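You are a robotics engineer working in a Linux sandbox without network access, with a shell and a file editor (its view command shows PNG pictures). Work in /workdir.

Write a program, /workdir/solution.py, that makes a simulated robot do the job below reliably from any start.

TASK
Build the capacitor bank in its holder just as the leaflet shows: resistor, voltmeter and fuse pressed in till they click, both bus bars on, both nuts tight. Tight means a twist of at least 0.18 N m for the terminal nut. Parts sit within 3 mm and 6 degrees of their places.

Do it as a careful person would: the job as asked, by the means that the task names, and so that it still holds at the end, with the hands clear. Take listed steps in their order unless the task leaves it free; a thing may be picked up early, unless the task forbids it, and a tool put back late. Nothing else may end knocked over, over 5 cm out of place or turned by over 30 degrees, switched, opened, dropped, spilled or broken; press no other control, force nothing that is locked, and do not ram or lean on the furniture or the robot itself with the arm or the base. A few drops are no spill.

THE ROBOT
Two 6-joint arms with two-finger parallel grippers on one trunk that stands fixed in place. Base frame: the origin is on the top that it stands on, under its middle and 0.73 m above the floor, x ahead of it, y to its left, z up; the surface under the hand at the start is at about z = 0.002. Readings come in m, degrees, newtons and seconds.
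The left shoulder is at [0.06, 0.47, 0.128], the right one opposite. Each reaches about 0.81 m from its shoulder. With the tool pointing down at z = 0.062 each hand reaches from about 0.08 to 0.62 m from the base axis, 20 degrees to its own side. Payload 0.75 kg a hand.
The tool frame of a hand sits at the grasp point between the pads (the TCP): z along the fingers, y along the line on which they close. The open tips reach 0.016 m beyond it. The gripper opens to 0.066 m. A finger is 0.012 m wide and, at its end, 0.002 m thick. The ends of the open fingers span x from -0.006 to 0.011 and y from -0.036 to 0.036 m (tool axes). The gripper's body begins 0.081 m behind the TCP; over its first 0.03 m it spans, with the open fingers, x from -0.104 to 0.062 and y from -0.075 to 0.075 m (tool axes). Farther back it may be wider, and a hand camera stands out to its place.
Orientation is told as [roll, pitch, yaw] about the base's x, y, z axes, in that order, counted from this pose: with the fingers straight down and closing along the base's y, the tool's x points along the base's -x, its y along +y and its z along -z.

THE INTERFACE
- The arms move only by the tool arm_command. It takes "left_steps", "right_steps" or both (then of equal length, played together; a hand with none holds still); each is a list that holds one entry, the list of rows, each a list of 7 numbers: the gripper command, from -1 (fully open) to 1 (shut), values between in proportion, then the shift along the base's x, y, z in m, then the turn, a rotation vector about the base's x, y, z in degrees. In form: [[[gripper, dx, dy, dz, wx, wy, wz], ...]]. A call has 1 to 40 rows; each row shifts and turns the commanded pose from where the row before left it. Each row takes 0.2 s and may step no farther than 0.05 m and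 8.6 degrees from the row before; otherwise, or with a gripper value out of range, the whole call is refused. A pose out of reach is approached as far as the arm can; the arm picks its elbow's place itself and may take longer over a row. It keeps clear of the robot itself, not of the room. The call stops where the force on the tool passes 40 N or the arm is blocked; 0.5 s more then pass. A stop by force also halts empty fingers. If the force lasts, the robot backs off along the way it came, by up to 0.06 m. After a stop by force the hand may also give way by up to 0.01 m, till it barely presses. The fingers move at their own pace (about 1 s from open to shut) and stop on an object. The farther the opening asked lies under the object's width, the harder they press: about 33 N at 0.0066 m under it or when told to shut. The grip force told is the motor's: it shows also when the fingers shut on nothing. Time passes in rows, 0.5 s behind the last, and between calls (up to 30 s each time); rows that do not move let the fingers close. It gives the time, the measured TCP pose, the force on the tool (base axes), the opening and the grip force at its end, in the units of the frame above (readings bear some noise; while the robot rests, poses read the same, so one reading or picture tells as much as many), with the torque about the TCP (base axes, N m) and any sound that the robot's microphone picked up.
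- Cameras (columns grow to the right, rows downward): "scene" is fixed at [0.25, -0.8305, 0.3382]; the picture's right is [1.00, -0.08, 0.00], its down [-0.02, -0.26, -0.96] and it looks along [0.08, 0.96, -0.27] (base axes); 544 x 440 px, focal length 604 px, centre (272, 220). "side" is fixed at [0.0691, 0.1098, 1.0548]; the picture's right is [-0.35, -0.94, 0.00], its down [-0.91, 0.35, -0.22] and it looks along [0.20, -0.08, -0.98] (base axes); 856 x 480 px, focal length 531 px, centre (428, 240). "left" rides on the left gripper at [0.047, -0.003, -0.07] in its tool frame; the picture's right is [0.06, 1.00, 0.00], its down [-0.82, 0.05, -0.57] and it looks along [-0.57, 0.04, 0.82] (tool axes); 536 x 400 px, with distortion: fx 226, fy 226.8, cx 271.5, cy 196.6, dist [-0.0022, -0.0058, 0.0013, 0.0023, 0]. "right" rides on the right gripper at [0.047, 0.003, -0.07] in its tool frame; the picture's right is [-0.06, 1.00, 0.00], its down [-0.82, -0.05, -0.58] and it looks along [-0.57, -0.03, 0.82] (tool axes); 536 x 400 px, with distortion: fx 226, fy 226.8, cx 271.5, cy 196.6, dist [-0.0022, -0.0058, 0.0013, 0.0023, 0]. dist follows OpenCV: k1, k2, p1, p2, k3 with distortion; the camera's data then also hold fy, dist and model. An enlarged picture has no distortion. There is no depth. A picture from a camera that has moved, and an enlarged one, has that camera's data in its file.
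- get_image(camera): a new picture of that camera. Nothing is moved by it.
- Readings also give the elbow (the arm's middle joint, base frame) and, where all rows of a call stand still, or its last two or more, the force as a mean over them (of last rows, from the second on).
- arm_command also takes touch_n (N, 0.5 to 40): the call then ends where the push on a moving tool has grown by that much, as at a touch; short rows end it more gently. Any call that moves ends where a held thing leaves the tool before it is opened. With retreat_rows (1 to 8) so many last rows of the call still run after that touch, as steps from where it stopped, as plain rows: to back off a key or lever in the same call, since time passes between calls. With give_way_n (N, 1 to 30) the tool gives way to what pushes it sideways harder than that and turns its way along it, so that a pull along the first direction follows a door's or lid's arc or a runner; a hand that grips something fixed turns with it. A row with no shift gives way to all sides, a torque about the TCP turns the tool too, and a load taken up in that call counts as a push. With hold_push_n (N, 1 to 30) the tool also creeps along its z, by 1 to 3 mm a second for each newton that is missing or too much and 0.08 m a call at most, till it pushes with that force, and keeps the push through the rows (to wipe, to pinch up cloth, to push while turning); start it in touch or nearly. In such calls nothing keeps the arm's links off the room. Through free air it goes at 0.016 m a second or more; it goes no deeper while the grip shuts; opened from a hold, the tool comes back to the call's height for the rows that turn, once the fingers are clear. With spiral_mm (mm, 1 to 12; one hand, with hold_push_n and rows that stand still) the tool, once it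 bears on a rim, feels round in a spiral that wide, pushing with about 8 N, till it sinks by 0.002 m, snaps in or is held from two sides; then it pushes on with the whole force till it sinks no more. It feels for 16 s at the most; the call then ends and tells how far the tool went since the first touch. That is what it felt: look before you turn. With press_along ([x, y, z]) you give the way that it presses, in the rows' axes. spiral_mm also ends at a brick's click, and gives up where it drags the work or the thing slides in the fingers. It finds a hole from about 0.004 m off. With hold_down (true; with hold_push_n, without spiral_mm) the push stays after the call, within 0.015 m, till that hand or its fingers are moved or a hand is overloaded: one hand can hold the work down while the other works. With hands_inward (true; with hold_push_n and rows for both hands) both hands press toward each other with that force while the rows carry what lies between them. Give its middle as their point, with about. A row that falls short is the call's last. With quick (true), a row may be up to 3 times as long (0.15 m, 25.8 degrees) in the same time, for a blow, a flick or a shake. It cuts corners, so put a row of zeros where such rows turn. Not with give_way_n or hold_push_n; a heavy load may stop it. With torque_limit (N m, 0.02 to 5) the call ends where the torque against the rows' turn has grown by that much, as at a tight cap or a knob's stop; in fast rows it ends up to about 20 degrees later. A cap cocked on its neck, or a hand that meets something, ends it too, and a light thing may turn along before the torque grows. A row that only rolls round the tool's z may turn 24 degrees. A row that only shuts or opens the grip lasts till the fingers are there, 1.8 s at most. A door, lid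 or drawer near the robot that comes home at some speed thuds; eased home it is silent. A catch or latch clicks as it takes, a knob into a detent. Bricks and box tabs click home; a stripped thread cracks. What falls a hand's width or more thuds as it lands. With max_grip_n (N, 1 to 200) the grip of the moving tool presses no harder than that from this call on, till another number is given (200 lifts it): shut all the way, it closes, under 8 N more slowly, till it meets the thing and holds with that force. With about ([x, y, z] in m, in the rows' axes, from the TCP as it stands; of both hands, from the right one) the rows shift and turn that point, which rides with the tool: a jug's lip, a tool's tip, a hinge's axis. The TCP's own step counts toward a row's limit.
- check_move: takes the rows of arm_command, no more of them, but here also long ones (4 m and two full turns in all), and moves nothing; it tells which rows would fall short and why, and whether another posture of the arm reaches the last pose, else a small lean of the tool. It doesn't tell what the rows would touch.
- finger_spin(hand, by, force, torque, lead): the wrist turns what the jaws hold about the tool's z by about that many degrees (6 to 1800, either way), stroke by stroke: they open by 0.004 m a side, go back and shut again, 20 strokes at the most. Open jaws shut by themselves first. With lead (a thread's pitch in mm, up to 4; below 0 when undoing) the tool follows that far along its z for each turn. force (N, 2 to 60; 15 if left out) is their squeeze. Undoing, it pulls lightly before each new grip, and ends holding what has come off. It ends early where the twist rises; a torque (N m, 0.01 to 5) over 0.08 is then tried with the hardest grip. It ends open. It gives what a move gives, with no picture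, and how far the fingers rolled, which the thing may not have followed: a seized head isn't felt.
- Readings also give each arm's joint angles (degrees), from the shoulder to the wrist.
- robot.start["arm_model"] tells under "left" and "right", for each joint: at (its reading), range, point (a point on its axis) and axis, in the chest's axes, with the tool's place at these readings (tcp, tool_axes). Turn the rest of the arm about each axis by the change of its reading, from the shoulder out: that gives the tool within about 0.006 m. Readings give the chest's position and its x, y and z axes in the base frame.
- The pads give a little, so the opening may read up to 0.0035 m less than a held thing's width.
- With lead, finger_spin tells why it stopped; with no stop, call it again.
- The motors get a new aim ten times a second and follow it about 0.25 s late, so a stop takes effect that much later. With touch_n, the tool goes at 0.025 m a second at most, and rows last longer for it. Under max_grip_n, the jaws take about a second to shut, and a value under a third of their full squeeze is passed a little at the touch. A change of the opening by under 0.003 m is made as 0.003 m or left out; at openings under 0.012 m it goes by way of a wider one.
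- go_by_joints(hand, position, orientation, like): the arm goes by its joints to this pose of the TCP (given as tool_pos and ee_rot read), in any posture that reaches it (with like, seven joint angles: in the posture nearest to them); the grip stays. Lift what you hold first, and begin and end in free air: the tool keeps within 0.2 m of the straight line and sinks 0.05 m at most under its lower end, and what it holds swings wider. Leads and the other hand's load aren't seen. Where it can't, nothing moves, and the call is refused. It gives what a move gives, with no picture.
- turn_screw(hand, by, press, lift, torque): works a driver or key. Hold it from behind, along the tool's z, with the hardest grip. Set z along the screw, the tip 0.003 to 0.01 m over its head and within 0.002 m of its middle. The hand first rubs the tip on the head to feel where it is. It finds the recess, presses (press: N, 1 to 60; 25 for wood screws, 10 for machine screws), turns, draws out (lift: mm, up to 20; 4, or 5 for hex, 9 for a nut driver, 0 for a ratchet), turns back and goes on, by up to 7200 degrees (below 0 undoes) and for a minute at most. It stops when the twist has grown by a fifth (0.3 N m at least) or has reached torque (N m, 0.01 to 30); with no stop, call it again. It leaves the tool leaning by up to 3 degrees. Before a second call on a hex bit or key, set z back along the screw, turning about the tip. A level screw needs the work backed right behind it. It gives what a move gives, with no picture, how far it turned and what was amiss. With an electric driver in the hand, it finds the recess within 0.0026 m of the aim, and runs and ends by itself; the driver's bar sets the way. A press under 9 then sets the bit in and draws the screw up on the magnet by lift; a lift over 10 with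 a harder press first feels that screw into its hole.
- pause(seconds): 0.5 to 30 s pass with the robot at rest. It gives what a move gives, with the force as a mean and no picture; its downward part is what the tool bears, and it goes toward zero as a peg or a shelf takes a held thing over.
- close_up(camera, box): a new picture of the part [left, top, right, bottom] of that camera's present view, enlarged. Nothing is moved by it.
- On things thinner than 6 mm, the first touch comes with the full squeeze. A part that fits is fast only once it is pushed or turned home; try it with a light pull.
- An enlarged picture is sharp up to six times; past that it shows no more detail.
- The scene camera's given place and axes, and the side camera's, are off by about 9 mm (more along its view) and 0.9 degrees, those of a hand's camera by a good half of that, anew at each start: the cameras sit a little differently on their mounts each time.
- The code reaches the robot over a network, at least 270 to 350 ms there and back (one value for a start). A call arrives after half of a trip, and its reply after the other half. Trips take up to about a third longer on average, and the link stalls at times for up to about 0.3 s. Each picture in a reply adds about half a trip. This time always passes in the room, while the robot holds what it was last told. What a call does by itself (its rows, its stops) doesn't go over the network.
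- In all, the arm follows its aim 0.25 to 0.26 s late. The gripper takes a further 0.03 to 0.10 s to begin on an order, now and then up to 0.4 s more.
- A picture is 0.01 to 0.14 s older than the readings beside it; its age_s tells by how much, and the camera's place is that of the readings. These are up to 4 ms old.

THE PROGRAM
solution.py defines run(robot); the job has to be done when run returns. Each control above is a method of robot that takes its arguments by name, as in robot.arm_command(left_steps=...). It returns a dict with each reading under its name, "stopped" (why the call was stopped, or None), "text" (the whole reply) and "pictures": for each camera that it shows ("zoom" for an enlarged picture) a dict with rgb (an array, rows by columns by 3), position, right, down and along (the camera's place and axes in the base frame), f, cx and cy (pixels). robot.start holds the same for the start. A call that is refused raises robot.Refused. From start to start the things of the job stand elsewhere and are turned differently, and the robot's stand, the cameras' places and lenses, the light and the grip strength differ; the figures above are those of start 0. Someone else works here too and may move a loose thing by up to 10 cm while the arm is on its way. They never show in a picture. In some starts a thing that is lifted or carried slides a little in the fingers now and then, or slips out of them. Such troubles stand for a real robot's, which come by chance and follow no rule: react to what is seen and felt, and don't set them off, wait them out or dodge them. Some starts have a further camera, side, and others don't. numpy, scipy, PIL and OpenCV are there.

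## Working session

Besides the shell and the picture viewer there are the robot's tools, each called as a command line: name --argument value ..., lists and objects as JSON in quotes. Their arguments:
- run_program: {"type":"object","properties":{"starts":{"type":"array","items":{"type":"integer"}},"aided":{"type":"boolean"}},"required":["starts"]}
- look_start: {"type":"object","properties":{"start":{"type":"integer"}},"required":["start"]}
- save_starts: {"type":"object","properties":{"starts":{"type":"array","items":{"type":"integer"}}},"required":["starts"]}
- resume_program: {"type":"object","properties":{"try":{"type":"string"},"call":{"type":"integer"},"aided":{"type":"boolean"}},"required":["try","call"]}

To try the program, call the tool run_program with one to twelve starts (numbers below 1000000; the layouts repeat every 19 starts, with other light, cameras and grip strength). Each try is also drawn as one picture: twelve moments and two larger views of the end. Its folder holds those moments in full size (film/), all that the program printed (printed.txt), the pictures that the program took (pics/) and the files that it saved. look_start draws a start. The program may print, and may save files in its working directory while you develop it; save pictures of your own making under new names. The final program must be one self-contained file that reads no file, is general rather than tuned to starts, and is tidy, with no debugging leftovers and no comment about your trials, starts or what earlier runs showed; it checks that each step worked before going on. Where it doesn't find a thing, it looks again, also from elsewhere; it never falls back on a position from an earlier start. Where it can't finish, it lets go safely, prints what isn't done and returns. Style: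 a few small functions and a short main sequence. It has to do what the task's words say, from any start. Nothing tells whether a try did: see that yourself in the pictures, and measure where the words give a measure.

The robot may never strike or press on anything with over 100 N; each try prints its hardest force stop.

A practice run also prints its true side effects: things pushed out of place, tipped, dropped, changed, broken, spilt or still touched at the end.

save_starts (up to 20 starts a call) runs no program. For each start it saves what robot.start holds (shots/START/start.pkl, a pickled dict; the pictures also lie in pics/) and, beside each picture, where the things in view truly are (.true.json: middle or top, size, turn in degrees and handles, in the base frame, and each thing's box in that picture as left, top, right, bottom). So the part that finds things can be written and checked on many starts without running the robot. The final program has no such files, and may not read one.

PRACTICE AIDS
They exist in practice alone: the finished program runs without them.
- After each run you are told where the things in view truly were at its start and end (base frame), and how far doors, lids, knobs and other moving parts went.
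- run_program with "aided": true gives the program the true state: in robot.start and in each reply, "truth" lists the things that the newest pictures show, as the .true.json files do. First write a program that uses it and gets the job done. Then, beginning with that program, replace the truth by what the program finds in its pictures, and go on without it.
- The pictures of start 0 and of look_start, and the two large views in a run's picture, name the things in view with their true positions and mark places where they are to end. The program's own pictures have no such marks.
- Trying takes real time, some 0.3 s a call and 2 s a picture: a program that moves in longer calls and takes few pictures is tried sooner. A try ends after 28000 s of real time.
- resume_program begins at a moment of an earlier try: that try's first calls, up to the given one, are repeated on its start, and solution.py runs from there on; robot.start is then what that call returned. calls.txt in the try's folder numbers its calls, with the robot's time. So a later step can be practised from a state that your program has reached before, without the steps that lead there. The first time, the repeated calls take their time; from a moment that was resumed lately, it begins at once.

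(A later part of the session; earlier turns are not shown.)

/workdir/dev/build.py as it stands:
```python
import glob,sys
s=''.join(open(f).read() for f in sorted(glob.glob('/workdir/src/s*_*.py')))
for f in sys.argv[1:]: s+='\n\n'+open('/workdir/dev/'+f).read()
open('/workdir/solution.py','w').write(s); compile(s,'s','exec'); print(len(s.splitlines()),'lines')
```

```bash
cd /workdir; grep -E "MOVE|TROUBLE|RESULT|EXAMINE|INDUCED|GLIMPS|TRUTH|INTO|MISSING|held|opening" runs/034_start214/log.txt | sed -e 's/array//g; s/  */ /g' | cut -c1-200 | head -60; grep -n "TRUTH can" runs/033_start214/log.txt | head -5; grep -E "MOVE|TROUBLE|INDUCED" runs/033_start214/log.txt | sed -e 's/array//g; s/  */ /g' | cut -c1-160 | head -14
```

```text
[275 635.3] MOVE fuse cost 22.8 right lean 51>-40 width 18 from [370.1 41. 20.8] to [ 245. -130. 1.] place None
[286 658.9] TROUBLE Trouble("something is in the hand's way") hand [373.8 31.1 38.4] opening 0.0297 truth (([374., 40., 19.]), [(27.0, 90)])
[286 658.9] MOVE fuse cost 22.1 left lean 0>0 width 18 from [370.5 41. 19.8] to [227.7 104.2 10. ] place None
[287 672.6] TRUTH white stator coil [ 335. -505. 13.] 160.0 0
[287 672.6] TRUTH green stator coil [ 335. -435. 13.] -40.0 0
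[287 672.6] TRUTH yellow stator coil [ 265. -505. 13.] -90.0 0
[288 678.7] TRUTH green stator coil [ 265. -435. 13.] 110.0 0
[297 689.1] TROUBLE Trouble("something is in the hand's way") hand [373.6 33.7 40.3] opening 0.0308 truth (([374., 40., 19.]), [(27.0, 90)])
[297 689.1] MOVE fuse cost 25.4 left lean 0>0 width 18 from [369. 42.3 20.3] to [227.6 104.2 10. ] place None
[307 709.3] TROUBLE Trouble("something is in the hand's way") hand [372.9 34.2 38.7] opening 0.0277 truth (([374., 40., 19.]), [(27.0, 90)])
[307 709.3] MOVE fuse cost 26.2 left lean 0>0 width 18 from [369. 42.3 20.3] to [219. 90.6 10. ] place None
[316 729.3] opening 0 -> 16.5 force 33.3 tool moved [ 0. 0.2 1.7 -0.1 -0.2 -0. ]
[317 731.2] TRUTH fuse cartridge [371. 43. 35.] 28.0 91
[318 731.2] held [-0.3 0.1 0.3 0. 0.6 -0. ] 0.0165
[319 735.3] TRUTH white stator coil [ 405. -505. 13.] 10.0 0
[320 735.3] held [-0.1 0.1 0.1 0.1 -0.7 0.2] 0.0165
[321 738.7] TRUTH fuse cartridge [240. 87. 24.] 90.0 92
[323 741.1] TRUTH fuse cartridge [240. 89. 20.] 90.0 92
[324 742.6] TRUTH fuse cartridge [240. 88. 16.] 89.0 91
[325 743.8] TRUTH fuse cartridge [241. 90. 14.] 88.0 91
[327 746.7] TRUTH fuse cartridge [241. 89. 11.] 88.0 90
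[331 752.1] opening 28 -> 28.6 force 0.1 tool moved [-0.3 0.3 0. -0. -0.1 0. ]
[335 758.1] EXAMINE fuse [236. 87.7 11.8] -> [236.6 87.4 12.2] -2 [-0. 1. 0.] (([241., 87., 11.]), [(87.0, 90)])
[337 761.2] EXAMINE fuse [236.6 87.4 12.2] -> [236.7 87.3 12. ] -2 [-0. 1. 0.] (([241., 87., 11.]), [(87.0, 90)])
[337 761.2] RESULT [-2.3 1.8 1.1 0. 0.3 0. ] (([241., 87., 11.]), [(87.0, 90)]) goal [235. 90. 10.]
[337 761.2] MOVE fuse cost 8.6 left lean -30>60 width 18 from [236.7 87.3 12. ] to [160. 80. 1.] place None
[347 784.7] opening 0 -> 16.5 force 33.1 tool moved [ 0.2 0.5 0.6 -0.1 0. -0.5]
[348 786.5] TRUTH fuse cartridge [240. 88. 29.] 88.0 91
[349 786.5] held [-0.4 0. 2.2 0. 2.4 -0.2] 0.0165
[351 793.9] held [-0.5 0.1 2. -0. 3.8 -0.4] 0.0163
[352 797.4] TRUTH fuse cartridge [164. 79. 34.] -114.0 5
[354 799.9] TRUTH fuse cartridge [165. 79. 30.] -113.0 5
[355 801.3] TRUTH fuse cartridge [166. 81. 25.] -113.0 4
[357 804.2] TRUTH fuse cartridge [166. 80. 20.] -112.0 3
[359 807.1] TRUTH fuse cartridge [166. 79. 16.] -110.0 3
[363 812.3] opening 28 -> 27.5 force 0.0 tool moved [-0.1 0.1 -0.1 -0. 0. 0. ]
[367 818.5] EXAMINE fuse [161.1 77.9 15.6] -> [160.2 77.8 13.8] -58 [0. 0. 1.] (([166., 78., 16.]), [(-110.0, 0)])
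[367 818.5] RESULT [ 2.4 0.1 -1.4 0.9 0.1 2.1] (([166., 78., 16.]), [(-110.0, 0)]) goal [160. 80. 17.]
[367 818.5] MOVE fuse cost 3.1 left lean -18>-20 width 18 from [160.2 77.8 13.8] to [310.6 -73.4 10. ] place 0
[376 844.1] opening 0 -> 16.5 force 32.7 tool moved [-0.7 0.6 -0.1 -0.1 -0.2 0.2]
[377 845.9] TRUTH fuse cartridge [164. 79. 37.] -110.0 1
[378 845.9] held [-0. 0.1 0.6 0.3 0.4 0.1] 0.0165
[380 850.4] held [-0.5 0.1 1.9 0.2 0.3 -0.2] 0.0165
[383 854.3] held [-0.3 0.1 1.8 -0.1 -0.4 0. ] 0.0165
[387 859.4] TRUTH fuse cartridge [314. -75. 52.] -51.0 1
[388 860.8] TRUTH fuse cartridge [313. -74. 47.] -51.0 1
[390 863.4] TRUTH fuse cartridge [314. -75. 39.] -51.0 1
[396 871.3] TRUTH fuse cartridge [315. -76. 36.] -51.0 0
[406 884.5] held [ 1.4 -0.1 -0.8 0.1 -0.2 0. ] 0.0165
[410 889.3] TRUTH fuse cartridge [314. -73. 43.] -50.0 4
[417 898.5] TRUTH fuse cartridge [314. -75. 33.] -50.0 4
[421 903.3] TRUTH fuse cartridge [314. -75. 30.] -49.0 3
[424 907.1] TRUTH fuse cartridge [314. -75. 26.] -49.0 3
[426 909.5] opening 28 -> 28.6 force 0.2 tool moved [ 0.3 -0.1 0.1 0.1 -0. -0. ]
[427 911.5] RESULT [-0. 0. 0. 0. 0. 0.] (([314., -75., 26.]), [(-49.0, 2)]) goal [310.6 -73.4 26. ]
92:[108  287.6]       TRUTH can capacitor [215. -26.  37.] 88.0 0
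[ 97 258.5] MOVE resistor cost 10.5 right lean 10>10 width 50 from [454.6 -31.7 9.2] to [ 219.8 -130.3 8.6] place None
[110 291.1] INDUCED DROP resistor 0.92 [ 263.3 -109. 136. ]
[110 291.1] TROUBLE Trouble('induced drop') hand [ 263.3 -109. 136. ] opening 0.0 truth (([243., -76., 11.]), [(25.0, 90)])
[119 309.8] MOVE resistor cost 11.0 right lean 3>0 width 50 from [239.1 -75.1 11. ] to [ 220.4 -130. 8.6] place None
[150 370.1] MOVE resistor cost 7.3 right lean -40>50 width 50 from [ 226.1 -137.5 8.7] to [235. 90. 1.] place None
[174 421.0] MOVE resistor cost 0.3 left lean -1>0 width 15 from [234.2 92.6 12.3] to [309.3 96.6 10. ] place 0
[205 476.7] MOVE voltmeter cost 0.5 right lean -1>0 width 26 from [ 275. -235.3 15.1] to [310. 11.6 10. ] place 0
[210 490.1] TROUBLE Lost('the voltmeter is not where it was') hand [ 268.2 -236.7 70.1] opening 0.0418 truth (([ 347., -258., 14.]), [(1.0, 0)])
[216 506.9] MOVE voltmeter cost 0.6 right lean -1>0 width 26 from [ 343.7 -255.8 15.9] to [310. 11.6 10. ] place 0
[249 560.1] MOVE fuse cost 8.3 left lean -40>50 width 18 from [440.2 119.9 13. ] to [160. 80. 1.] place None
[263 606.0] INDUCED DROP fuse 0.69 [336.3 90.7 126.1]
[263 606.0] TROUBLE Trouble('induced drop') hand [336.3 90.7 126.1] opening 0.0 truth (([374., 40., 19.]), [(27.0, 90)])
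[275 635.0] MOVE fuse cost 22.8 right lean 51>-40 width 18 from [370.1 41. 20.8] to [ 245. -130. 1.] place None
[285 668.5] TROUBLE Trouble("something is in the hand's way") hand [374.3 30.7 38.6] opening 0.0295 truth (([374., 40., 19.]), [(27.0, 90)])
```

```bash
cd /workdir; echo /workdir/runs/033_start224/ckpt/243.pkl > dev/resume.txt; ls runs/033_start224/ckpt | sort -n | head -12
```

```text
42.pkl
103.pkl
127.pkl
158.pkl
190.pkl
205.pkl
213.pkl
243.pkl
273.pkl
304.pkl
333.pkl
363.pkl
```

resume_program --try "033_start224" --call 243 --aided true

```text
start 224: the program ran to its end; ended at 796 s after 124 calls; force stops 0; side effects: none; picture: runs/035_start224/film.png
truly, at the start (base frame, m): can capacitor middle [0.473, -0.173, 0.037], turned -63.0 degrees; can capacitor middle [0.239, 0.136, 0.037], turned 46.0 degrees; can capacitor middle [0.466, 0.152, 0.037], turned 61.0 degrees; can capacitor middle [0.557, 0.294, 0.035], turned 8.0 degrees; red bus bar middle [0.152, -0.236, 0.015], turned -152.0 degrees; black bus bar middle [0.235, 0.341, 0.016], turned 169.0 degrees; terminal nut middle [0.203, -0.355, 0.01], turned -43.0 degrees; terminal nut middle [0.376, -0.275, 0.011], turned -15.0 degrees; voltmeter middle [0.469, 0.061, 0.014], turned -60.0 degrees; bleed resistor middle [0.384, -0.229, 0.01], turned -3.0 degrees; fuse cartridge middle [0.265, 0.053, 0.011], turned -102.0 degrees; brass spacer middle [0.265, -0.42, 0.015], turned -90.0 degrees; thrust collar middle [0.335, -0.42, 0.007], turned -90.0 degrees; leaflet middle [0.627, -0.025, 0.133], turned -90.0 degrees; thumb nut middle [0.405, -0.42, 0.011], turned -90.0 degrees; green stator coil middle [0.265, -0.485, 0.013], turned 110.0 degrees
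truly, at the end (base frame, m): can capacitor middle [0.473, -0.173, 0.037], turned -63.0 degrees; can capacitor middle [0.239, 0.136, 0.037], turned 46.0 degrees; can capacitor middle [0.466, 0.152, 0.037], turned 61.0 degrees; can capacitor middle [0.557, 0.294, 0.035], turned 8.0 degrees; red bus bar middle [0.152, -0.236, 0.015], turned -152.0 degrees; black bus bar middle [0.235, 0.341, 0.016], turned 169.0 degrees; terminal nut middle [0.203, -0.355, 0.01], turned -43.0 degrees; terminal nut middle [0.376, -0.275, 0.011], turned -15.0 degrees; voltmeter middle [0.314, -0.04, 0.022], turned -90.0 degrees; bleed resistor middle [0.314, 0.045, 0.021], turned -90.0 degrees; fuse cartridge middle [0.314, -0.125, 0.026], turned -30.0 degrees; clamp nut middle [0.306, 0.58, 0.074], turned -90.0 degrees; clamp bridge middle [0.26, 0.58, 0.072], turned -90.0 degrees; clamp nut middle [0.214, 0.58, 0.074], turned -90.0 degrees; burnt coil middle [0.26, 0.58, 0.035], turned -90.0 degrees; green stator coil middle [0.335, -0.485, 0.013], turned -40.0 degrees
GAVE UP the test ends here
```

```bash
cd /workdir && cp -r src bak/src_2330 && python3 dev/build.py && cat > dev/lint.py <<'E'
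import ast,re,collections
s=open('/workdir/solution.py').read(); t=ast.parse(s)
print('long lines',[i+1 for i,l in enumerate(s.splitlines()) if len(l)>120])
words=collections.Counter(re.findall(r'[A-Za-z_]\w*',s))
defs=[n.name for n in ast.walk(t) if isinstance(n,(ast.FunctionDef,ast.ClassDef))]+[n.id for n in ast.walk(t) if isinstance(n,ast.Name) and isinstance(n.ctx,ast.Store)]
print('used once',sorted({d for d in defs if words[d]<2 and d not in('run','_','__init__')}))
print('suspect',[l for l in s.splitlines() if re.search(r'\btruth\b|open\(|pickle|debug|TODO|start \d',l)])
print('longest',sorted(((n.end_lineno-n.lineno+1,n.name) for n in ast.walk(t) if isinstance(n,ast.FunctionDef)),reverse=True)[:6])
E
python3 dev/lint.py; cp solution.py bak/solution_036.py
```

```text
1656 lines
long lines []
used once []
suspect []
longest [(36, 'calibrate'), (32, 'fit'), (27, 'likest'), (26, 'grasp_costs'), (25, 'spots'), (23, 'viewpoint')]
```

run_program --starts '[300,301,302,303,304,305,306,307,308,309,310,311]'

```text
start 300: the program ran to its end; ended at 1560 s after 779 calls; force stops 0; side effects: none; picture: runs/036_start300/film.png
truly, at the start (base frame, m): can capacitor middle [0.473, -0.173, 0.037], turned -63.0 degrees; can capacitor middle [0.239, 0.136, 0.037], turned 46.0 degrees; can capacitor middle [0.466, 0.152, 0.037], turned 61.0 degrees; can capacitor middle [0.557, 0.294, 0.035], turned 8.0 degrees; red bus bar middle [0.151, -0.236, 0.015], turned -152.0 degrees; black bus bar middle [0.235, 0.341, 0.016], turned 169.0 degrees; terminal nut middle [0.202, -0.355, 0.01], turned -43.0 degrees; terminal nut middle [0.376, -0.275, 0.011], turned -15.0 degrees; voltmeter middle [0.469, 0.06, 0.014], turned -60.0 degrees; bleed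 resistor middle [0.384, -0.229, 0.01], turned -3.0 degrees; fuse cartridge middle [0.265, 0.053, 0.011], turned -102.0 degrees; thrust collar middle [0.335, -0.42, 0.007], turned -90.0 degrees; brass spacer middle [0.265, -0.42, 0.015], turned -90.0 degrees; thumb nut middle [0.405, -0.42, 0.011], turned -90.0 degrees; green stator coil middle [0.335, -0.485, 0.013], turned -40.0 degrees; yellow stator coil middle [0.405, -0.485, 0.013], turned 60.0 degrees
truly, at the end (base frame, m): can capacitor middle [0.369, -0.067, 0.045], turned -90.0 degrees; can capacitor middle [0.369, -0.013, 0.045], turned -90.0 degrees; can capacitor middle [0.369, 0.041, 0.045], turned -90.0 degrees; can capacitor middle [0.369, -0.121, 0.045], turned -90.0 degrees; red bus bar middle [0.382, -0.067, 0.087], turned -90.0 degrees; black bus bar middle [0.362, -0.014, 0.087], turned 90.0 degrees; terminal nut middle [0.362, 0.095, 0.085], turned 163.0 degrees; terminal nut middle [0.382, -0.175, 0.085], turned -4.0 degrees; voltmeter middle [0.314, -0.04, 0.022], turned -90.0 degrees; bleed resistor middle [0.314, 0.045, 0.021], turned -90.0 degrees; fuse cartridge middle [0.314, -0.125, 0.026], turned 102.0 degrees; clamp nut middle [0.306, 0.58, 0.074], turned -90.0 degrees; clamp bridge middle [0.26, 0.58, 0.072], turned -90.0 degrees; green stator coil middle [0.335, -0.485, 0.013], turned -40.0 degrees; green stator coil middle [0.265, -0.485, 0.013], turned 110.0 degrees; brass spacer middle [0.265, -0.42, 0.015], turned -90.0 degrees
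trying again: the right hand was stopped on its way (stopped in row 4 (right hand): the held thing left the tool; the commanded pose is now the measured one)
The capacitor bank is built.

start 301: the program ran to its end; ended at 1700 s after 894 calls; force stops 0; side effects: none; picture: runs/036_start301/film.png
truly, at the start (base frame, m): can capacitor middle [0.08, 0.129, 0.035], turned 15.0 degrees; can capacitor middle [0.416, 0.304, 0.037], turned 115.0 degrees; can capacitor middle [0.222, 0.372, 0.037], turned 95.0 degrees; can capacitor middle [0.456, 0.424, 0.035], turned -91.0 degrees; red bus bar middle [0.098, -0.1, 0.014], turned 104.0 degrees; black bus bar middle [0.251, 0.212, 0.016], turned 66.0 degrees; terminal nut middle [0.302, -0.164, 0.011], turned -32.0 degrees; terminal nut middle [0.412, -0.229, 0.011], turned 65.0 degrees; voltmeter middle [0.442, 0.01, 0.014], turned 29.0 degrees; bleed resistor middle [0.163, 0.057, 0.008], turned -152.0 degrees; fuse cartridge middle [0.558, -0.251, 0.009], turned 164.0 degrees; leaflet middle [0.619, 0.045, 0.133], turned -89.0 degrees; brass spacer middle [0.265, -0.32, 0.015], turned -90.0 degrees; thrust collar middle [0.335, -0.32, 0.007], turned -90.0 degrees; thumb nut middle [0.405, -0.32, 0.011], turned -90.0 degrees; green stator coil middle [0.265, -0.385, 0.013], turned 110.0 degrees
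truly, at the end (base frame, m): can capacitor middle [0.369, 0.033, 0.045], turned -90.0 degrees; can capacitor middle [0.369, 0.087, 0.045], turned -90.0 degrees; can capacitor middle [0.369, -0.021, 0.045], turned -90.0 degrees; can capacitor middle [0.369, 0.141, 0.045], turned -90.0 degrees; red bus bar middle [0.383, 0.034, 0.087], turned -90.0 degrees; black bus bar middle [0.363, 0.086, 0.087], turned 90.0 degrees; terminal nut middle [0.362, 0.195, 0.085], turned -143.0 degrees; terminal nut middle [0.382, -0.075, 0.085], turned 46.0 degrees; voltmeter middle [0.314, 0.06, 0.022], turned -90.0 degrees; bleed resistor middle [0.314, 0.145, 0.021], turned -90.0 degrees; fuse cartridge middle [0.314, -0.025, 0.026], turned -77.0 degrees; white stator coil middle [0.335, -0.455, 0.013], turned 160.0 degrees; yellow stator coil middle [0.265, -0.455, 0.013], turned -90.0 degrees; green stator coil middle [0.335, -0.385, 0.013], turned -40.0 degrees; white stator coil middle [0.405, -0.455, 0.013], turned 10.0 degrees; green stator coil middle [0.265, -0.385, 0.013], turned 110.0 degrees
The capacitor bank is built.

start 302: the program ran to its end; ended at 1584 s after 778 calls; force stops 0; side effects: none; picture: runs/036_start302/film.png
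truly, at the start (base frame, m): can capacitor middle [0.317, 0.44, 0.037], turned 30.0 degrees; can capacitor middle [0.461, 0.229, 0.037], turned 137.0 degrees; can capacitor middle [0.343, 0.325, 0.037], turned -104.0 degrees; can capacitor middle [0.435, 0.324, 0.037], turned -128.0 degrees; red bus bar middle [0.27, -0.095, 0.016], turned -78.0 degrees; black bus bar middle [0.208, 0.188, 0.016], turned 118.0 degrees; terminal nut middle [0.183, -0.122, 0.009], turned 87.0 degrees; terminal nut middle [0.467, -0.104, 0.011], turned -1.0 degrees; voltmeter middle [0.388, -0.253, 0.014], turned 12.0 degrees; bleed resistor middle [0.47, 0.083, 0.01], turned -152.0 degrees; fuse cartridge middle [0.449, -0.058, 0.011], turned 146.0 degrees; thrust collar middle [0.335, -0.32, 0.007], turned -90.0 degrees; brass spacer middle [0.265, -0.32, 0.015], turned -90.0 degrees; thumb nut middle [0.405, -0.32, 0.011], turned -90.0 degrees; green stator coil middle [0.335, -0.385, 0.013], turned -40.0 degrees; green stator coil middle [0.265, -0.385, 0.013], turned 110.0 degrees
truly, at the end (base frame, m): can capacitor middle [0.369, -0.021, 0.045], turned -89.0 degrees; can capacitor middle [0.369, 0.087, 0.045], turned -89.0 degrees; can capacitor middle [0.369, 0.033, 0.045], turned -90.0 degrees; can capacitor middle [0.369, 0.141, 0.045], turned -90.0 degrees; red bus bar middle [0.383, 0.034, 0.087], turned -90.0 degrees; black bus bar middle [0.361, 0.087, 0.087], turned 90.0 degrees; terminal nut middle [0.362, 0.195, 0.085], turned 62.0 degrees; terminal nut middle [0.382, -0.075, 0.085], turned -54.0 degrees; voltmeter middle [0.314, 0.06, 0.022], turned -90.0 degrees; bleed resistor middle [0.314, 0.145, 0.021], turned -90.0 degrees; fuse cartridge middle [0.314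, -0.025, 0.026], turned -34.0 degrees; white stator coil middle [0.335, -0.455, 0.013], turned 160.0 degrees; yellow stator coil middle [0.265, -0.455, 0.013], turned -90.0 degrees; green stator coil middle [0.335, -0.385, 0.013], turned -40.0 degrees; white stator coil middle [0.405, -0.455, 0.013], turned 10.0 degrees; green stator coil middle [0.265, -0.385, 0.013], turned 110.0 degrees
trying again: the red bar is not where it was
The capacitor bank is built.

start 303: the program ran to its end; ended at 1745 s after 883 calls; force stops 0; side effects: none; picture: runs/036_start303/film.png
truly, at the start (base frame, m): can capacitor middle [0.357, 0.256, 0.037], turned -173.0 degrees; can capacitor middle [0.466, 0.193, 0.037], turned 4.0 degrees; can capacitor middle [0.104, 0.078, 0.035], turned 168.0 degrees; can capacitor middle [0.17, 0.288, 0.036], turned -164.0 degrees; red bus bar middle [0.177, -0.069, 0.014], turned -96.0 degrees; black bus bar middle [0.257, 0.009, 0.016], turned 90.0 degrees; terminal nut middle [0.459, -0.125, 0.011], turned -35.0 degrees; terminal nut middle [0.462, -0.188, 0.011], turned 148.0 degrees; voltmeter middle [0.237, -0.207, 0.014], turned 105.0 degrees; bleed resistor middle [0.443, -0.277, 0.01], turned 57.0 degrees; fuse cartridge middle [0.387, -0.354, 0.011], turned 69.0 degrees; thumb nut middle [0.405, -0.42, 0.011], turned -90.0 degrees; thrust collar middle [0.335, -0.42, 0.007], turned -90.0 degrees; brass spacer middle [0.265, -0.42, 0.015], turned -90.0 degrees; yellow stator coil middle [0.405, -0.485, 0.013], turned 60.0 degrees; green stator coil middle [0.335, -0.485, 0.013], turned -40.0 degrees
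truly, at the end (base frame, m): can capacitor middle [0.369, -0.013, 0.045], turned -90.0 degrees; can capacitor middle [0.369, 0.041, 0.045], turned -91.0 degrees; can capacitor middle [0.369, -0.121, 0.045], turned -90.0 degrees; can capacitor middle [0.369, -0.067, 0.045], turned -90.0 degrees; red bus bar middle [0.383, -0.066, 0.087], turned -90.0 degrees; black bus bar middle [0.362, -0.013, 0.087], turned 90.0 degrees; terminal nut middle [0.362, 0.095, 0.085], turned 107.0 degrees; terminal nut middle [0.382, -0.175, 0.085], turned -69.0 degrees; voltmeter middle [0.314, -0.04, 0.022], turned -90.0 degrees; bleed resistor middle [0.314, 0.045, 0.021], turned -90.0 degrees; fuse cartridge middle [0.314, -0.125, 0.026], turned -54.0 degrees; clamp nut middle [0.306, 0.58, 0.074], turned -90.0 degrees; clamp bridge middle [0.26, 0.58, 0.072], turned -90.0 degrees; clamp nut middle [0.214, 0.58, 0.074], turned -90.0 degrees; green stator coil middle [0.335, -0.485, 0.013], turned -40.0 degrees; burnt coil middle [0.26, 0.58, 0.035], turned -90.0 degrees
trying again: something is in the hand's way
trying again: something is in the hand's way
trying again: something is in the hand's way
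trying again: something is in the hand's way
trying again: something is in the hand's way
trying again: something is in the hand's way
trying again: something is in the hand's way
trying again: something is in the hand's way
trying again: something is in the hand's way
trying again: something is in the hand's way
trying again: something is in the hand's way
trying again: the red bar is not where it was
The capacitor bank is built.

start 304: the program ran to its end; ended at 1765 s after 897 calls; force stops 0; side effects: none; picture: runs/036_start304/film.png
truly, at the start (base frame, m): can capacitor middle [0.422, 0.191, 0.037], turned -121.0 degrees; can capacitor middle [0.342, 0.359, 0.037], turned 107.0 degrees; can capacitor middle [0.256, 0.254, 0.037], turned 20.0 degrees; can capacitor middle [0.335, 0.184, 0.037], turned -83.0 degrees; red bus bar middle [0.227, -0.156, 0.016], turned -87.0 degrees; black bus bar middle [0.168, 0.006, 0.014], turned -82.0 degrees; terminal nut middle [0.452, -0.238, 0.011], turned 72.0 degrees; terminal nut middle [0.31, -0.291, 0.011], turned 160.0 degrees; voltmeter middle [0.475, -0.177, 0.014], turned 139.0 degrees; bleed resistor middle [0.477, -0.033, 0.01], turned 145.0 degrees; fuse cartridge middle [0.453, -0.293, 0.011], turned -143.0 degrees; brass spacer middle [0.265, -0.42, 0.015], turned -90.0 degrees; thrust collar middle [0.335, -0.42, 0.007], turned -90.0 degrees; thumb nut middle [0.405, -0.42, 0.011], turned -90.0 degrees; leaflet middle [0.624, -0.011, 0.133], turned -88.0 degrees; green stator coil middle [0.265, -0.485, 0.013], turned 110.0 degrees
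truly, at the end (base frame, m): can capacitor middle [0.369, 0.041, 0.045], turned -90.0 degrees; can capacitor middle [0.369, -0.067, 0.045], turned -90.0 degrees; can capacitor middle [0.369, -0.121, 0.045], turned -90.0 degrees; can capacitor middle [0.369, -0.013, 0.045], turned -90.0 degrees; red bus bar middle [0.383, -0.066, 0.087], turned -90.0 degrees; black bus bar middle [0.361, -0.014, 0.087], turned 90.0 degrees; terminal nut middle [0.382, -0.175, 0.085], turned 33.0 degrees; terminal nut middle [0.362, 0.095, 0.085], turned -148.0 degrees; voltmeter middle [0.314, -0.04, 0.022], turned -90.0 degrees; bleed resistor middle [0.314, 0.045, 0.021], turned -90.0 degrees; fuse cartridge middle [0.314, -0.125, 0.026], turned -86.0 degrees; clamp nut middle [0.306, 0.58, 0.074], turned -90.0 degrees; clamp bridge middle [0.26, 0.58, 0.072], turned -90.0 degrees; clamp nut middle [0.214, 0.58, 0.074], turned -90.0 degrees; burnt coil middle [0.26, 0.58, 0.035], turned -90.0 degrees; green stator coil middle [0.335, -0.485, 0.013], turned -40.0 degrees
trying again: the fuse is not seen in the hand
trying again: the fuse is not where it was
trying again: the right hand was stopped on its way (stopped in row 16 (right hand): the held thing left the tool; the commanded pose is now the measured one)
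The capacitor bank is built.

start 305: the program ran to its end; ended at 2104 s after 997 calls; force stops 0; side effects: none; picture: runs/036_start305/film.png
truly, at the start (base frame, m): can capacitor middle [0.189, -0.075, 0.036], turned -161.0 degrees; can capacitor middle [0.477, 0.073, 0.037], turned 73.0 degrees; can capacitor middle [0.458, 0.191, 0.037], turned -19.0 degrees; can capacitor middle [0.544, 0.244, 0.035], turned 162.0 degrees; red bus bar middle [0.079, -0.194, 0.014], turned 95.0 degrees; black bus bar middle [0.207, 0.191, 0.016], turned 74.0 degrees; terminal nut middle [0.259, -0.232, 0.011], turned -79.0 degrees; terminal nut middle [0.378, -0.243, 0.011], turned -77.0 degrees; voltmeter middle [0.258, -0.075, 0.014], turned 62.0 degrees; bleed resistor middle [0.209, 0.025, 0.01], turned -17.0 degrees; fuse cartridge middle [0.472, -0.002, 0.011], turned 109.0 degrees; brass spacer middle [0.265, -0.42, 0.015], turned -90.0 degrees; thrust collar middle [0.335, -0.42, 0.007], turned -90.0 degrees; thumb nut middle [0.405, -0.42, 0.011], turned -90.0 degrees; leaflet middle [0.626, -0.063, 0.133], turned -92.0 degrees; green stator coil middle [0.335, -0.485, 0.013], turned -40.0 degrees
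truly, at the end (base frame, m): can capacitor middle [0.369, -0.121, 0.045], turned -90.0 degrees; can capacitor middle [0.369, -0.067, 0.045], turned -90.0 degrees; can capacitor middle [0.369, 0.041, 0.045], turned -90.0 degrees; can capacitor middle [0.369, -0.013, 0.045], turned -88.0 degrees; red bus bar middle [0.382, -0.066, 0.087], turned -90.0 degrees; black bus bar middle [0.362, -0.014, 0.087], turned 90.0 degrees; terminal nut middle [0.362, 0.095, 0.085], turned -57.0 degrees; terminal nut middle [0.382, -0.175, 0.085], turned -100.0 degrees; voltmeter middle [0.314, -0.04, 0.022], turned -90.0 degrees; bleed resistor middle [0.314, 0.045, 0.021], turned -90.0 degrees; fuse cartridge middle [0.314, -0.125, 0.026], turned -81.0 degrees; clamp nut middle [0.306, 0.58, 0.074], turned -90.0 degrees; clamp bridge middle [0.26, 0.58, 0.072], turned -90.0 degrees; green stator coil middle [0.335, -0.485, 0.013], turned -40.0 degrees; green stator coil middle [0.265, -0.485, 0.013], turned 110.0 degrees; brass spacer middle [0.265, -0.42, 0.015], turned -90.0 degrees
trying again: the left hand was stopped on its way (stopped in row 29 (left hand): the held thing left the tool; the commanded pose is now the measured one)
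trying again: the fuse is not where it was
trying again: the left hand was stopped on its way (stopped in row 5 (left hand): the held thing left the tool; the commanded pose is now the measured one)
trying again: the left hand was stopped on its way (stopped in row 16 (left hand): the held thing left the tool; the commanded pose is now the measured one)
The capacitor bank is built.

start 306: the program ran to its end; ended at 1587 s after 784 calls; force stops 0; side effects: none; picture: runs/036_start306/film.png
truly, at the start (base frame, m): can capacitor middle [0.113, 0.009, 0.035], turned 173.0 degrees; can capacitor middle [0.157, 0.135, 0.035], turned -119.0 degrees; can capacitor middle [0.559, 0.283, 0.035], turned 47.0 degrees; can capacitor middle [0.354, 0.266, 0.037], turned -54.0 degrees; red bus bar middle [0.174, -0.162, 0.015], turned 107.0 degrees; black bus bar middle [0.231, 0.166, 0.016], turned 98.0 degrees; terminal nut middle [0.317, -0.163, 0.011], turned -119.0 degrees; terminal nut middle [0.429, -0.141, 0.011], turned 155.0 degrees; voltmeter middle [0.353, -0.259, 0.014], turned 171.0 degrees; bleed resistor middle [0.472, 0.084, 0.01], turned 120.0 degrees; fuse cartridge middle [0.402, -0.194, 0.011], turned 176.0 degrees; thrust collar middle [0.335, -0.37, 0.007], turned -90.0 degrees; brass spacer middle [0.265, -0.37, 0.015], turned -90.0 degrees; thumb nut middle [0.405, -0.37, 0.011], turned -90.0 degrees; green stator coil middle [0.335, -0.435, 0.013], turned -40.0 degrees; green stator coil middle [0.265, -0.435, 0.013], turned 110.0 degrees
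truly, at the end (base frame, m): can capacitor middle [0.369, -0.071, 0.045], turned -90.0 degrees; can capacitor middle [0.369, -0.017, 0.045], turned -88.0 degrees; can capacitor middle [0.369, 0.037, 0.045], turned -90.0 degrees; can capacitor middle [0.369, 0.091, 0.045], turned -90.0 degrees; red bus bar middle [0.383, -0.016, 0.087], turned -90.0 degrees; black bus bar middle [0.362, 0.037, 0.087], turned 90.0 degrees; terminal nut middle [0.362, 0.145, 0.085], turned -67.0 degrees; terminal nut middle [0.382, -0.125, 0.085], turned 76.0 degrees; voltmeter middle [0.314, 0.01, 0.022], turned -89.0 degrees; bleed resistor middle [0.314, 0.095, 0.022], turned -90.0 degrees; fuse cartridge middle [0.314, -0.075, 0.027], turned -46.0 degrees; clamp nut middle [0.306, 0.63, 0.074], turned -90.0 degrees; green stator coil middle [0.335, -0.435, 0.013], turned -40.0 degrees; white stator coil middle [0.335, -0.505, 0.013], turned 160.0 degrees; clamp bridge middle [0.26, 0.63, 0.072], turned -90.0 degrees; green stator coil middle [0.265, -0.435, 0.013], turned 110.0 degrees
trying again: the red bar is not where it was
The capacitor bank is built.

start 307: the program ran to its end; ended at 1619 s after 796 calls; force stops 0; side effects: none; picture: runs/036_start307/film.png
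truly, at the start (base frame, m): can capacitor middle [0.464, -0.062, 0.037], turned -163.0 degrees; can capacitor middle [0.307, 0.267, 0.037], turned -130.0 degrees; can capacitor middle [0.385, 0.211, 0.037], turned 114.0 degrees; can capacitor middle [0.095, 0.025, 0.035], turned 18.0 degrees; red bus bar middle [0.453, -0.267, 0.016], turned 83.0 degrees; black bus bar middle [0.473, 0.112, 0.016], turned -84.0 degrees; terminal nut middle [0.216, -0.309, 0.011], turned 130.0 degrees; terminal nut middle [0.069, -0.17, 0.009], turned -108.0 degrees; voltmeter middle [0.202, -0.172, 0.014], turned -61.0 degrees; bleed resistor middle [0.235, -0.029, 0.01], turned -73.0 degrees; fuse cartridge middle [0.376, -0.291, 0.011], turned -164.0 degrees; brass spacer middle [0.265, -0.42, 0.015], turned -90.0 degrees; leaflet middle [0.619, -0.04, 0.133], turned -90.0 degrees; thrust collar middle [0.335, -0.42, 0.007], turned -90.0 degrees; green stator coil middle [0.265, -0.485, 0.013], turned 110.0 degrees; thumb nut middle [0.405, -0.42, 0.011], turned -90.0 degrees
truly, at the end (base frame, m): can capacitor middle [0.369, -0.121, 0.045], turned -90.0 degrees; can capacitor middle [0.369, -0.013, 0.045], turned -90.0 degrees; can capacitor middle [0.369, 0.041, 0.045], turned -90.0 degrees; can capacitor middle [0.369, -0.067, 0.045], turned -89.0 degrees; red bus bar middle [0.383, -0.066, 0.087], turned -90.0 degrees; black bus bar middle [0.362, -0.013, 0.087], turned 90.0 degrees; terminal nut middle [0.382, -0.175, 0.085], turned -176.0 degrees; terminal nut middle [0.362, 0.095, 0.085], turned 160.0 degrees; voltmeter middle [0.314, -0.04, 0.022], turned -90.0 degrees; bleed resistor middle [0.314, 0.045, 0.021], turned -90.0 degrees; fuse cartridge middle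 [0.314, -0.125, 0.026], turned -26.0 degrees; clamp nut middle [0.306, 0.58, 0.074], turned -90.0 degrees; clamp bridge middle [0.26, 0.58, 0.072], turned -90.0 degrees; clamp nut middle [0.214, 0.58, 0.074], turned -90.0 degrees; green stator coil middle [0.335, -0.485, 0.013], turned -40.0 degrees; green stator coil middle [0.265, -0.485, 0.013], turned 110.0 degrees
trying again: the can is not seen in the hand
The capacitor bank is built.

start 308: the program ran to its end; ended at 1631 s after 820 calls; force stops 0; side effects: none; picture: runs/036_start308/film.png
truly, at the start (base frame, m): can capacitor middle [0.484, -0.155, 0.037], turned -89.0 degrees; can capacitor middle [0.445, 0.048, 0.037], turned 150.0 degrees; can capacitor middle [0.44, 0.168, 0.037], turned 146.0 degrees; can capacitor middle [0.152, 0.126, 0.035], turned -65.0 degrees; red bus bar middle [0.252, -0.338, 0.016], turned 91.0 degrees; black bus bar middle [0.118, -0.202, 0.014], turned 123.0 degrees; terminal nut middle [0.455, -0.321, 0.011], turned 178.0 degrees; terminal nut middle [0.36, -0.315, 0.011], turned -86.0 degrees; voltmeter middle [0.47, -0.46, 0.014], turned 173.0 degrees; bleed resistor middle [0.466, -0.066, 0.01], turned -26.0 degrees; fuse cartridge middle [0.48, -0.373, 0.011], turned 177.0 degrees; clamp nut middle [0.306, 0.48, 0.074], turned -90.0 degrees; clamp bridge middle [0.26, 0.48, 0.072], turned -90.0 degrees; clamp nut middle [0.214, 0.48, 0.074], turned -90.0 degrees; burnt coil middle [0.26, 0.48, 0.035], turned -90.0 degrees; leaflet middle [0.494, 0.5, 0.133], turned -90.0 degrees
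truly, at the end (base frame, m): can capacitor middle [0.369, -0.113, 0.045], turned -90.0 degrees; can capacitor middle [0.369, -0.167, 0.045], turned -90.0 degrees; can capacitor middle [0.369, -0.221, 0.045], turned -90.0 degrees; can capacitor middle [0.369, -0.059, 0.045], turned -90.0 degrees; red bus bar middle [0.383, -0.167, 0.087], turned -90.0 degrees; black bus bar middle [0.362, -0.112, 0.087], turned 90.0 degrees; terminal nut middle [0.382, -0.275, 0.085], turned -71.0 degrees; terminal nut middle [0.362, -0.005, 0.085], turned -107.0 degrees; voltmeter middle [0.314, -0.14, 0.022], turned -90.0 degrees; bleed resistor middle [0.314, -0.055, 0.021], turned -90.0 degrees; fuse cartridge middle [0.314, -0.225, 0.026], turned 60.0 degrees; clamp nut middle [0.306, 0.48, 0.074], turned -90.0 degrees; clamp bridge middle [0.26, 0.48, 0.072], turned -90.0 degrees; clamp nut middle [0.214, 0.48, 0.074], turned -90.0 degrees; burnt coil middle [0.26, 0.48, 0.035], turned -90.0 degrees; leaflet middle [0.494, 0.5, 0.133], turned -90.0 degrees
trying again: the can is not seen in the hand
trying again: the right hand was stopped on its way (stopped in row 17 (right hand): the held thing left the tool; the commanded pose is now the measured one)
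The capacitor bank is built.

start 309: the program ran to its end; ended at 2017 s after 957 calls; force stops 0; side effects: none; picture: runs/036_start309/film.png
truly, at the start (base frame, m): can capacitor middle [0.222, -0.033, 0.037], turned 80.0 degrees; can capacitor middle [0.377, 0.302, 0.037], turned 18.0 degrees; can capacitor middle [0.308, 0.221, 0.037], turned 136.0 degrees; can capacitor middle [0.46, 0.307, 0.037], turned -47.0 degrees; red bus bar middle [0.119, -0.135, 0.015], turned 27.0 degrees; black bus bar middle [0.102, 0.116, 0.015], turned 10.0 degrees; terminal nut middle [0.472, 0.028, 0.011], turned -104.0 degrees; terminal nut middle [0.434, -0.308, 0.011], turned -134.0 degrees; voltmeter middle [0.276, -0.237, 0.014], turned 1.0 degrees; bleed resistor middle [0.459, -0.033, 0.01], turned 147.0 degrees; fuse cartridge middle [0.445, 0.116, 0.011], turned 69.0 degrees; brass spacer middle [0.265, -0.37, 0.015], turned -90.0 degrees; thrust collar middle [0.335, -0.37, 0.007], turned -90.0 degrees; thumb nut middle [0.405, -0.37, 0.011], turned -90.0 degrees; leaflet middle [0.616, -0.07, 0.133], turned -92.0 degrees; green stator coil middle [0.335, -0.435, 0.013], turned -40.0 degrees
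truly, at the end (base frame, m): can capacitor middle [0.369, -0.071, 0.045], turned -89.0 degrees; can capacitor middle [0.369, 0.037, 0.045], turned -91.0 degrees; can capacitor middle [0.369, -0.017, 0.045], turned -89.0 degrees; can capacitor middle [0.369, 0.091, 0.045], turned -90.0 degrees; red bus bar middle [0.383, -0.016, 0.087], turned -90.0 degrees; black bus bar middle [0.362, 0.037, 0.087], turned 90.0 degrees; terminal nut middle [0.362, 0.145, 0.085], turned 122.0 degrees; terminal nut middle [0.382, -0.125, 0.085], turned -152.0 degrees; voltmeter middle [0.314, 0.01, 0.022], turned -90.0 degrees; bleed resistor middle [0.314, 0.095, 0.021], turned -90.0 degrees; fuse cartridge middle [0.314, -0.075, 0.026], turned 77.0 degrees; clamp nut middle [0.306, 0.63, 0.074], turned -90.0 degrees; white stator coil middle [0.335, -0.505, 0.013], turned 160.0 degrees; green stator coil middle [0.335, -0.435, 0.013], turned -40.0 degrees; clamp bridge middle [0.26, 0.63, 0.072], turned -90.0 degrees; yellow stator coil middle [0.265, -0.505, 0.013], turned -90.0 degrees
trying again: the left hand was stopped on its way (stopped in row 27 (left hand): the held thing left the tool; the commanded pose is now the measured one)
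trying again: the right hand was stopped on its way (stopped in row 15 (right hand): the held thing left the tool; the commanded pose is now the measured one)
trying again: the right hand was stopped on its way (stopped in row 5 (right hand): the held thing left the tool; the commanded pose is now the measured one)
The capacitor bank is built.

start 310: the program ran to its end; ended at 1600 s after 829 calls; force stops 0; side effects: none; picture: runs/036_start310/film.png
truly, at the start (base frame, m): can capacitor middle [0.438, 0.292, 0.037], turned -121.0 degrees; can capacitor middle [0.468, 0.039, 0.037], turned -82.0 degrees; can capacitor middle [0.216, 0.277, 0.037], turned 80.0 degrees; can capacitor middle [0.13, 0.197, 0.035], turned 105.0 degrees; red bus bar middle [0.128, -0.142, 0.015], turned 130.0 degrees; black bus bar middle [0.119, 0.097, 0.015], turned -165.0 degrees; terminal nut middle [0.273, -0.017, 0.011], turned -93.0 degrees; terminal nut middle [0.24, -0.365, 0.01], turned -166.0 degrees; voltmeter middle [0.458, -0.374, 0.014], turned 70.0 degrees; bleed resistor middle [0.398, -0.252, 0.01], turned -180.0 degrees; fuse cartridge middle [0.443, -0.186, 0.011], turned 94.0 degrees; leaflet middle [0.622, -0.022, 0.133], turned -92.0 degrees; brass spacer middle [0.265, -0.42, 0.015], turned -90.0 degrees; thrust collar middle [0.335, -0.42, 0.007], turned -90.0 degrees; thumb nut middle [0.405, -0.42, 0.011], turned -90.0 degrees; green stator coil middle [0.335, -0.485, 0.013], turned -40.0 degrees
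truly, at the end (base frame, m): can capacitor middle [0.369, 0.041, 0.045], turned -90.0 degrees; can capacitor middle [0.369, -0.067, 0.045], turned -92.0 degrees; can capacitor middle [0.369, -0.013, 0.045], turned -89.0 degrees; can capacitor middle [0.369, -0.121, 0.045], turned -90.0 degrees; red bus bar middle [0.383, -0.067, 0.087], turned -90.0 degrees; black bus bar middle [0.362, -0.014, 0.087], turned 90.0 degrees; terminal nut middle [0.382, -0.175, 0.085], turned -40.0 degrees; terminal nut middle [0.362, 0.095, 0.085], turned 35.0 degrees; voltmeter middle [0.314, -0.04, 0.022], turned -90.0 degrees; bleed resistor middle [0.314, 0.045, 0.021], turned -90.0 degrees; fuse cartridge middle [0.314, -0.125, 0.026], turned -10.0 degrees; green stator coil middle [0.335, -0.485, 0.013], turned -40.0 degrees; green stator coil middle [0.265, -0.485, 0.013], turned 110.0 degrees; brass spacer middle [0.265, -0.42, 0.015], turned -90.0 degrees; white stator coil middle [0.335, -0.555, 0.013], turned 160.0 degrees; burnt coil middle [0.26, 0.58, 0.035], turned -90.0 degrees
The capacitor bank is built.

start 311: the program ran to its end; ended at 1562 s after 779 calls; force stops 0; side effects: none; picture: runs/036_start311/film.png
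truly, at the start (base frame, m): can capacitor middle [0.432, 0.32, 0.037], turned 116.0 degrees; can capacitor middle [0.408, 0.419, 0.035], turned 160.0 degrees; can capacitor middle [0.199, 0.175, 0.037], turned 108.0 degrees; can capacitor middle [0.467, 0.208, 0.037], turned 101.0 degrees; red bus bar middle [0.176, -0.096, 0.015], turned 167.0 degrees; black bus bar middle [0.237, 0.334, 0.016], turned 131.0 degrees; terminal nut middle [0.462, 0.041, 0.011], turned 9.0 degrees; terminal nut middle [0.371, -0.145, 0.011], turned -17.0 degrees; voltmeter middle [0.322, -0.23, 0.014], turned -73.0 degrees; bleed resistor middle [0.42, -0.175, 0.01], turned -88.0 degrees; fuse cartridge middle [0.116, 0.095, 0.009], turned -137.0 degrees; thrust collar middle [0.335, -0.32, 0.007], turned -90.0 degrees; thumb nut middle [0.405, -0.32, 0.011], turned -90.0 degrees; brass spacer middle [0.265, -0.32, 0.015], turned -90.0 degrees; leaflet middle [0.619, 0.06, 0.133], turned -90.0 degrees; green stator coil middle [0.335, -0.385, 0.013], turned -40.0 degrees
truly, at the end (base frame, m): can capacitor middle [0.369, 0.141, 0.045], turned -90.0 degrees; can capacitor middle [0.369, -0.021, 0.045], turned -90.0 degrees; can capacitor middle [0.369, 0.033, 0.045], turned -90.0 degrees; can capacitor middle [0.369, 0.087, 0.045], turned -90.0 degrees; red bus bar middle [0.383, 0.034, 0.087], turned -90.0 degrees; black bus bar middle [0.362, 0.086, 0.087], turned 90.0 degrees; terminal nut middle [0.362, 0.195, 0.085], turned 29.0 degrees; terminal nut middle [0.382, -0.075, 0.085], turned -41.0 degrees; voltmeter middle [0.314, 0.06, 0.022], turned -90.0 degrees; bleed resistor middle [0.314, 0.145, 0.022], turned -91.0 degrees; fuse cartridge middle [0.314, -0.025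, 0.026], turned -39.0 degrees; white stator coil middle [0.335, -0.455, 0.013], turned 160.0 degrees; yellow stator coil middle [0.265, -0.455, 0.013], turned -90.0 degrees; white stator coil middle [0.405, -0.455, 0.013], turned 10.0 degrees; green stator coil middle [0.335, -0.385, 0.013], turned -40.0 degrees; green stator coil middle [0.265, -0.385, 0.013], turned 110.0 degrees
trying again: the left hand was stopped on its way (stopped in row 18 (left hand): the held thing left the tool; the commanded pose is now the measured one)
The capacitor bank is built.
```

```bash
cd /workdir; cat dev/cams.py; cat dev/replay.py | head -40; cat runs/036_start303/printed.txt | head -3; python3 dev/cams.py 036_start303 2>&1 | sed -n '1,140p' | cut -c1-110 | awk 'NR>25' | head -110
```

```text
import sys,glob,json,numpy as np,os
d=sys.argv[1]; lo,hi=(int(sys.argv[2]),int(sys.argv[3])) if len(sys.argv)>2 else (0,9999)
for f in sorted(glob.glob(d+'/pics/*_zoom.json'),key=lambda f:int(os.path.basename(f).split('_')[0])):
    n=int(os.path.basename(f).split('_')[0])
    if lo<=n<=hi:
        j=json.load(open(f)); p=np.array(j['position']); a=np.array(j['along']); 
        H,W=400,536
        ray=a+np.array(j['right'])*(W/2-j['cx'])/j['f']+np.array(j['down'])*(H/2-j['cy'])/j['f']
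        g=p+ray*(0.015-p[2])/ray[2]
        print(n,np.round(p,3),'f',round(j['f']),'looks at',np.round(g[:2],3))
# rebuild the calibration of a clean run from its saved pictures
from core import *
import core
def rebuild(rundir,start):
    cache=f'/tmp/cal_{start}.pkl'
    class R: pass
    R.start=pickle.load(open(f'/workdir/shots/{start}/start.pkl','rb'))
    arms=[Arm(R,n) for n in('left','right')]; told={a.name:a.mount for a in arms}
    files=sorted(glob.glob(rundir+'/pics/*_zoom.png'),key=lambda f:int(os.path.basename(f).split('_')[0]))
    def show(arm,f):
        p=loadpic(f); arm.read=joints_for(arm.shoulder,campose(p)@inv(told[arm.name])); return View(p,arm.tool@arm.mount)
    if os.path.exists(cache):
        H,cal=pickle.load(open(cache,'rb'))
        for a,(o,m) in zip(arms,cal): a.offsets,a.mount=o,m
    else:
        it=iter(files); Arm.follow=lambda *a,**k:None; Arm.view=lambda self,points=None:show(self,next(it))
        H=calibrate(arms); pickle.dump((H,[(a.offsets,a.mount) for a in arms]),open(cache,'wb'))
    return arms,H,lambda arm,n:show(arm,f'{rundir}/pics/{n:03d}_zoom.png')
trying again: something is in the hand's way
trying again: something is in the hand's way
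trying again: something is in the hand's way
```

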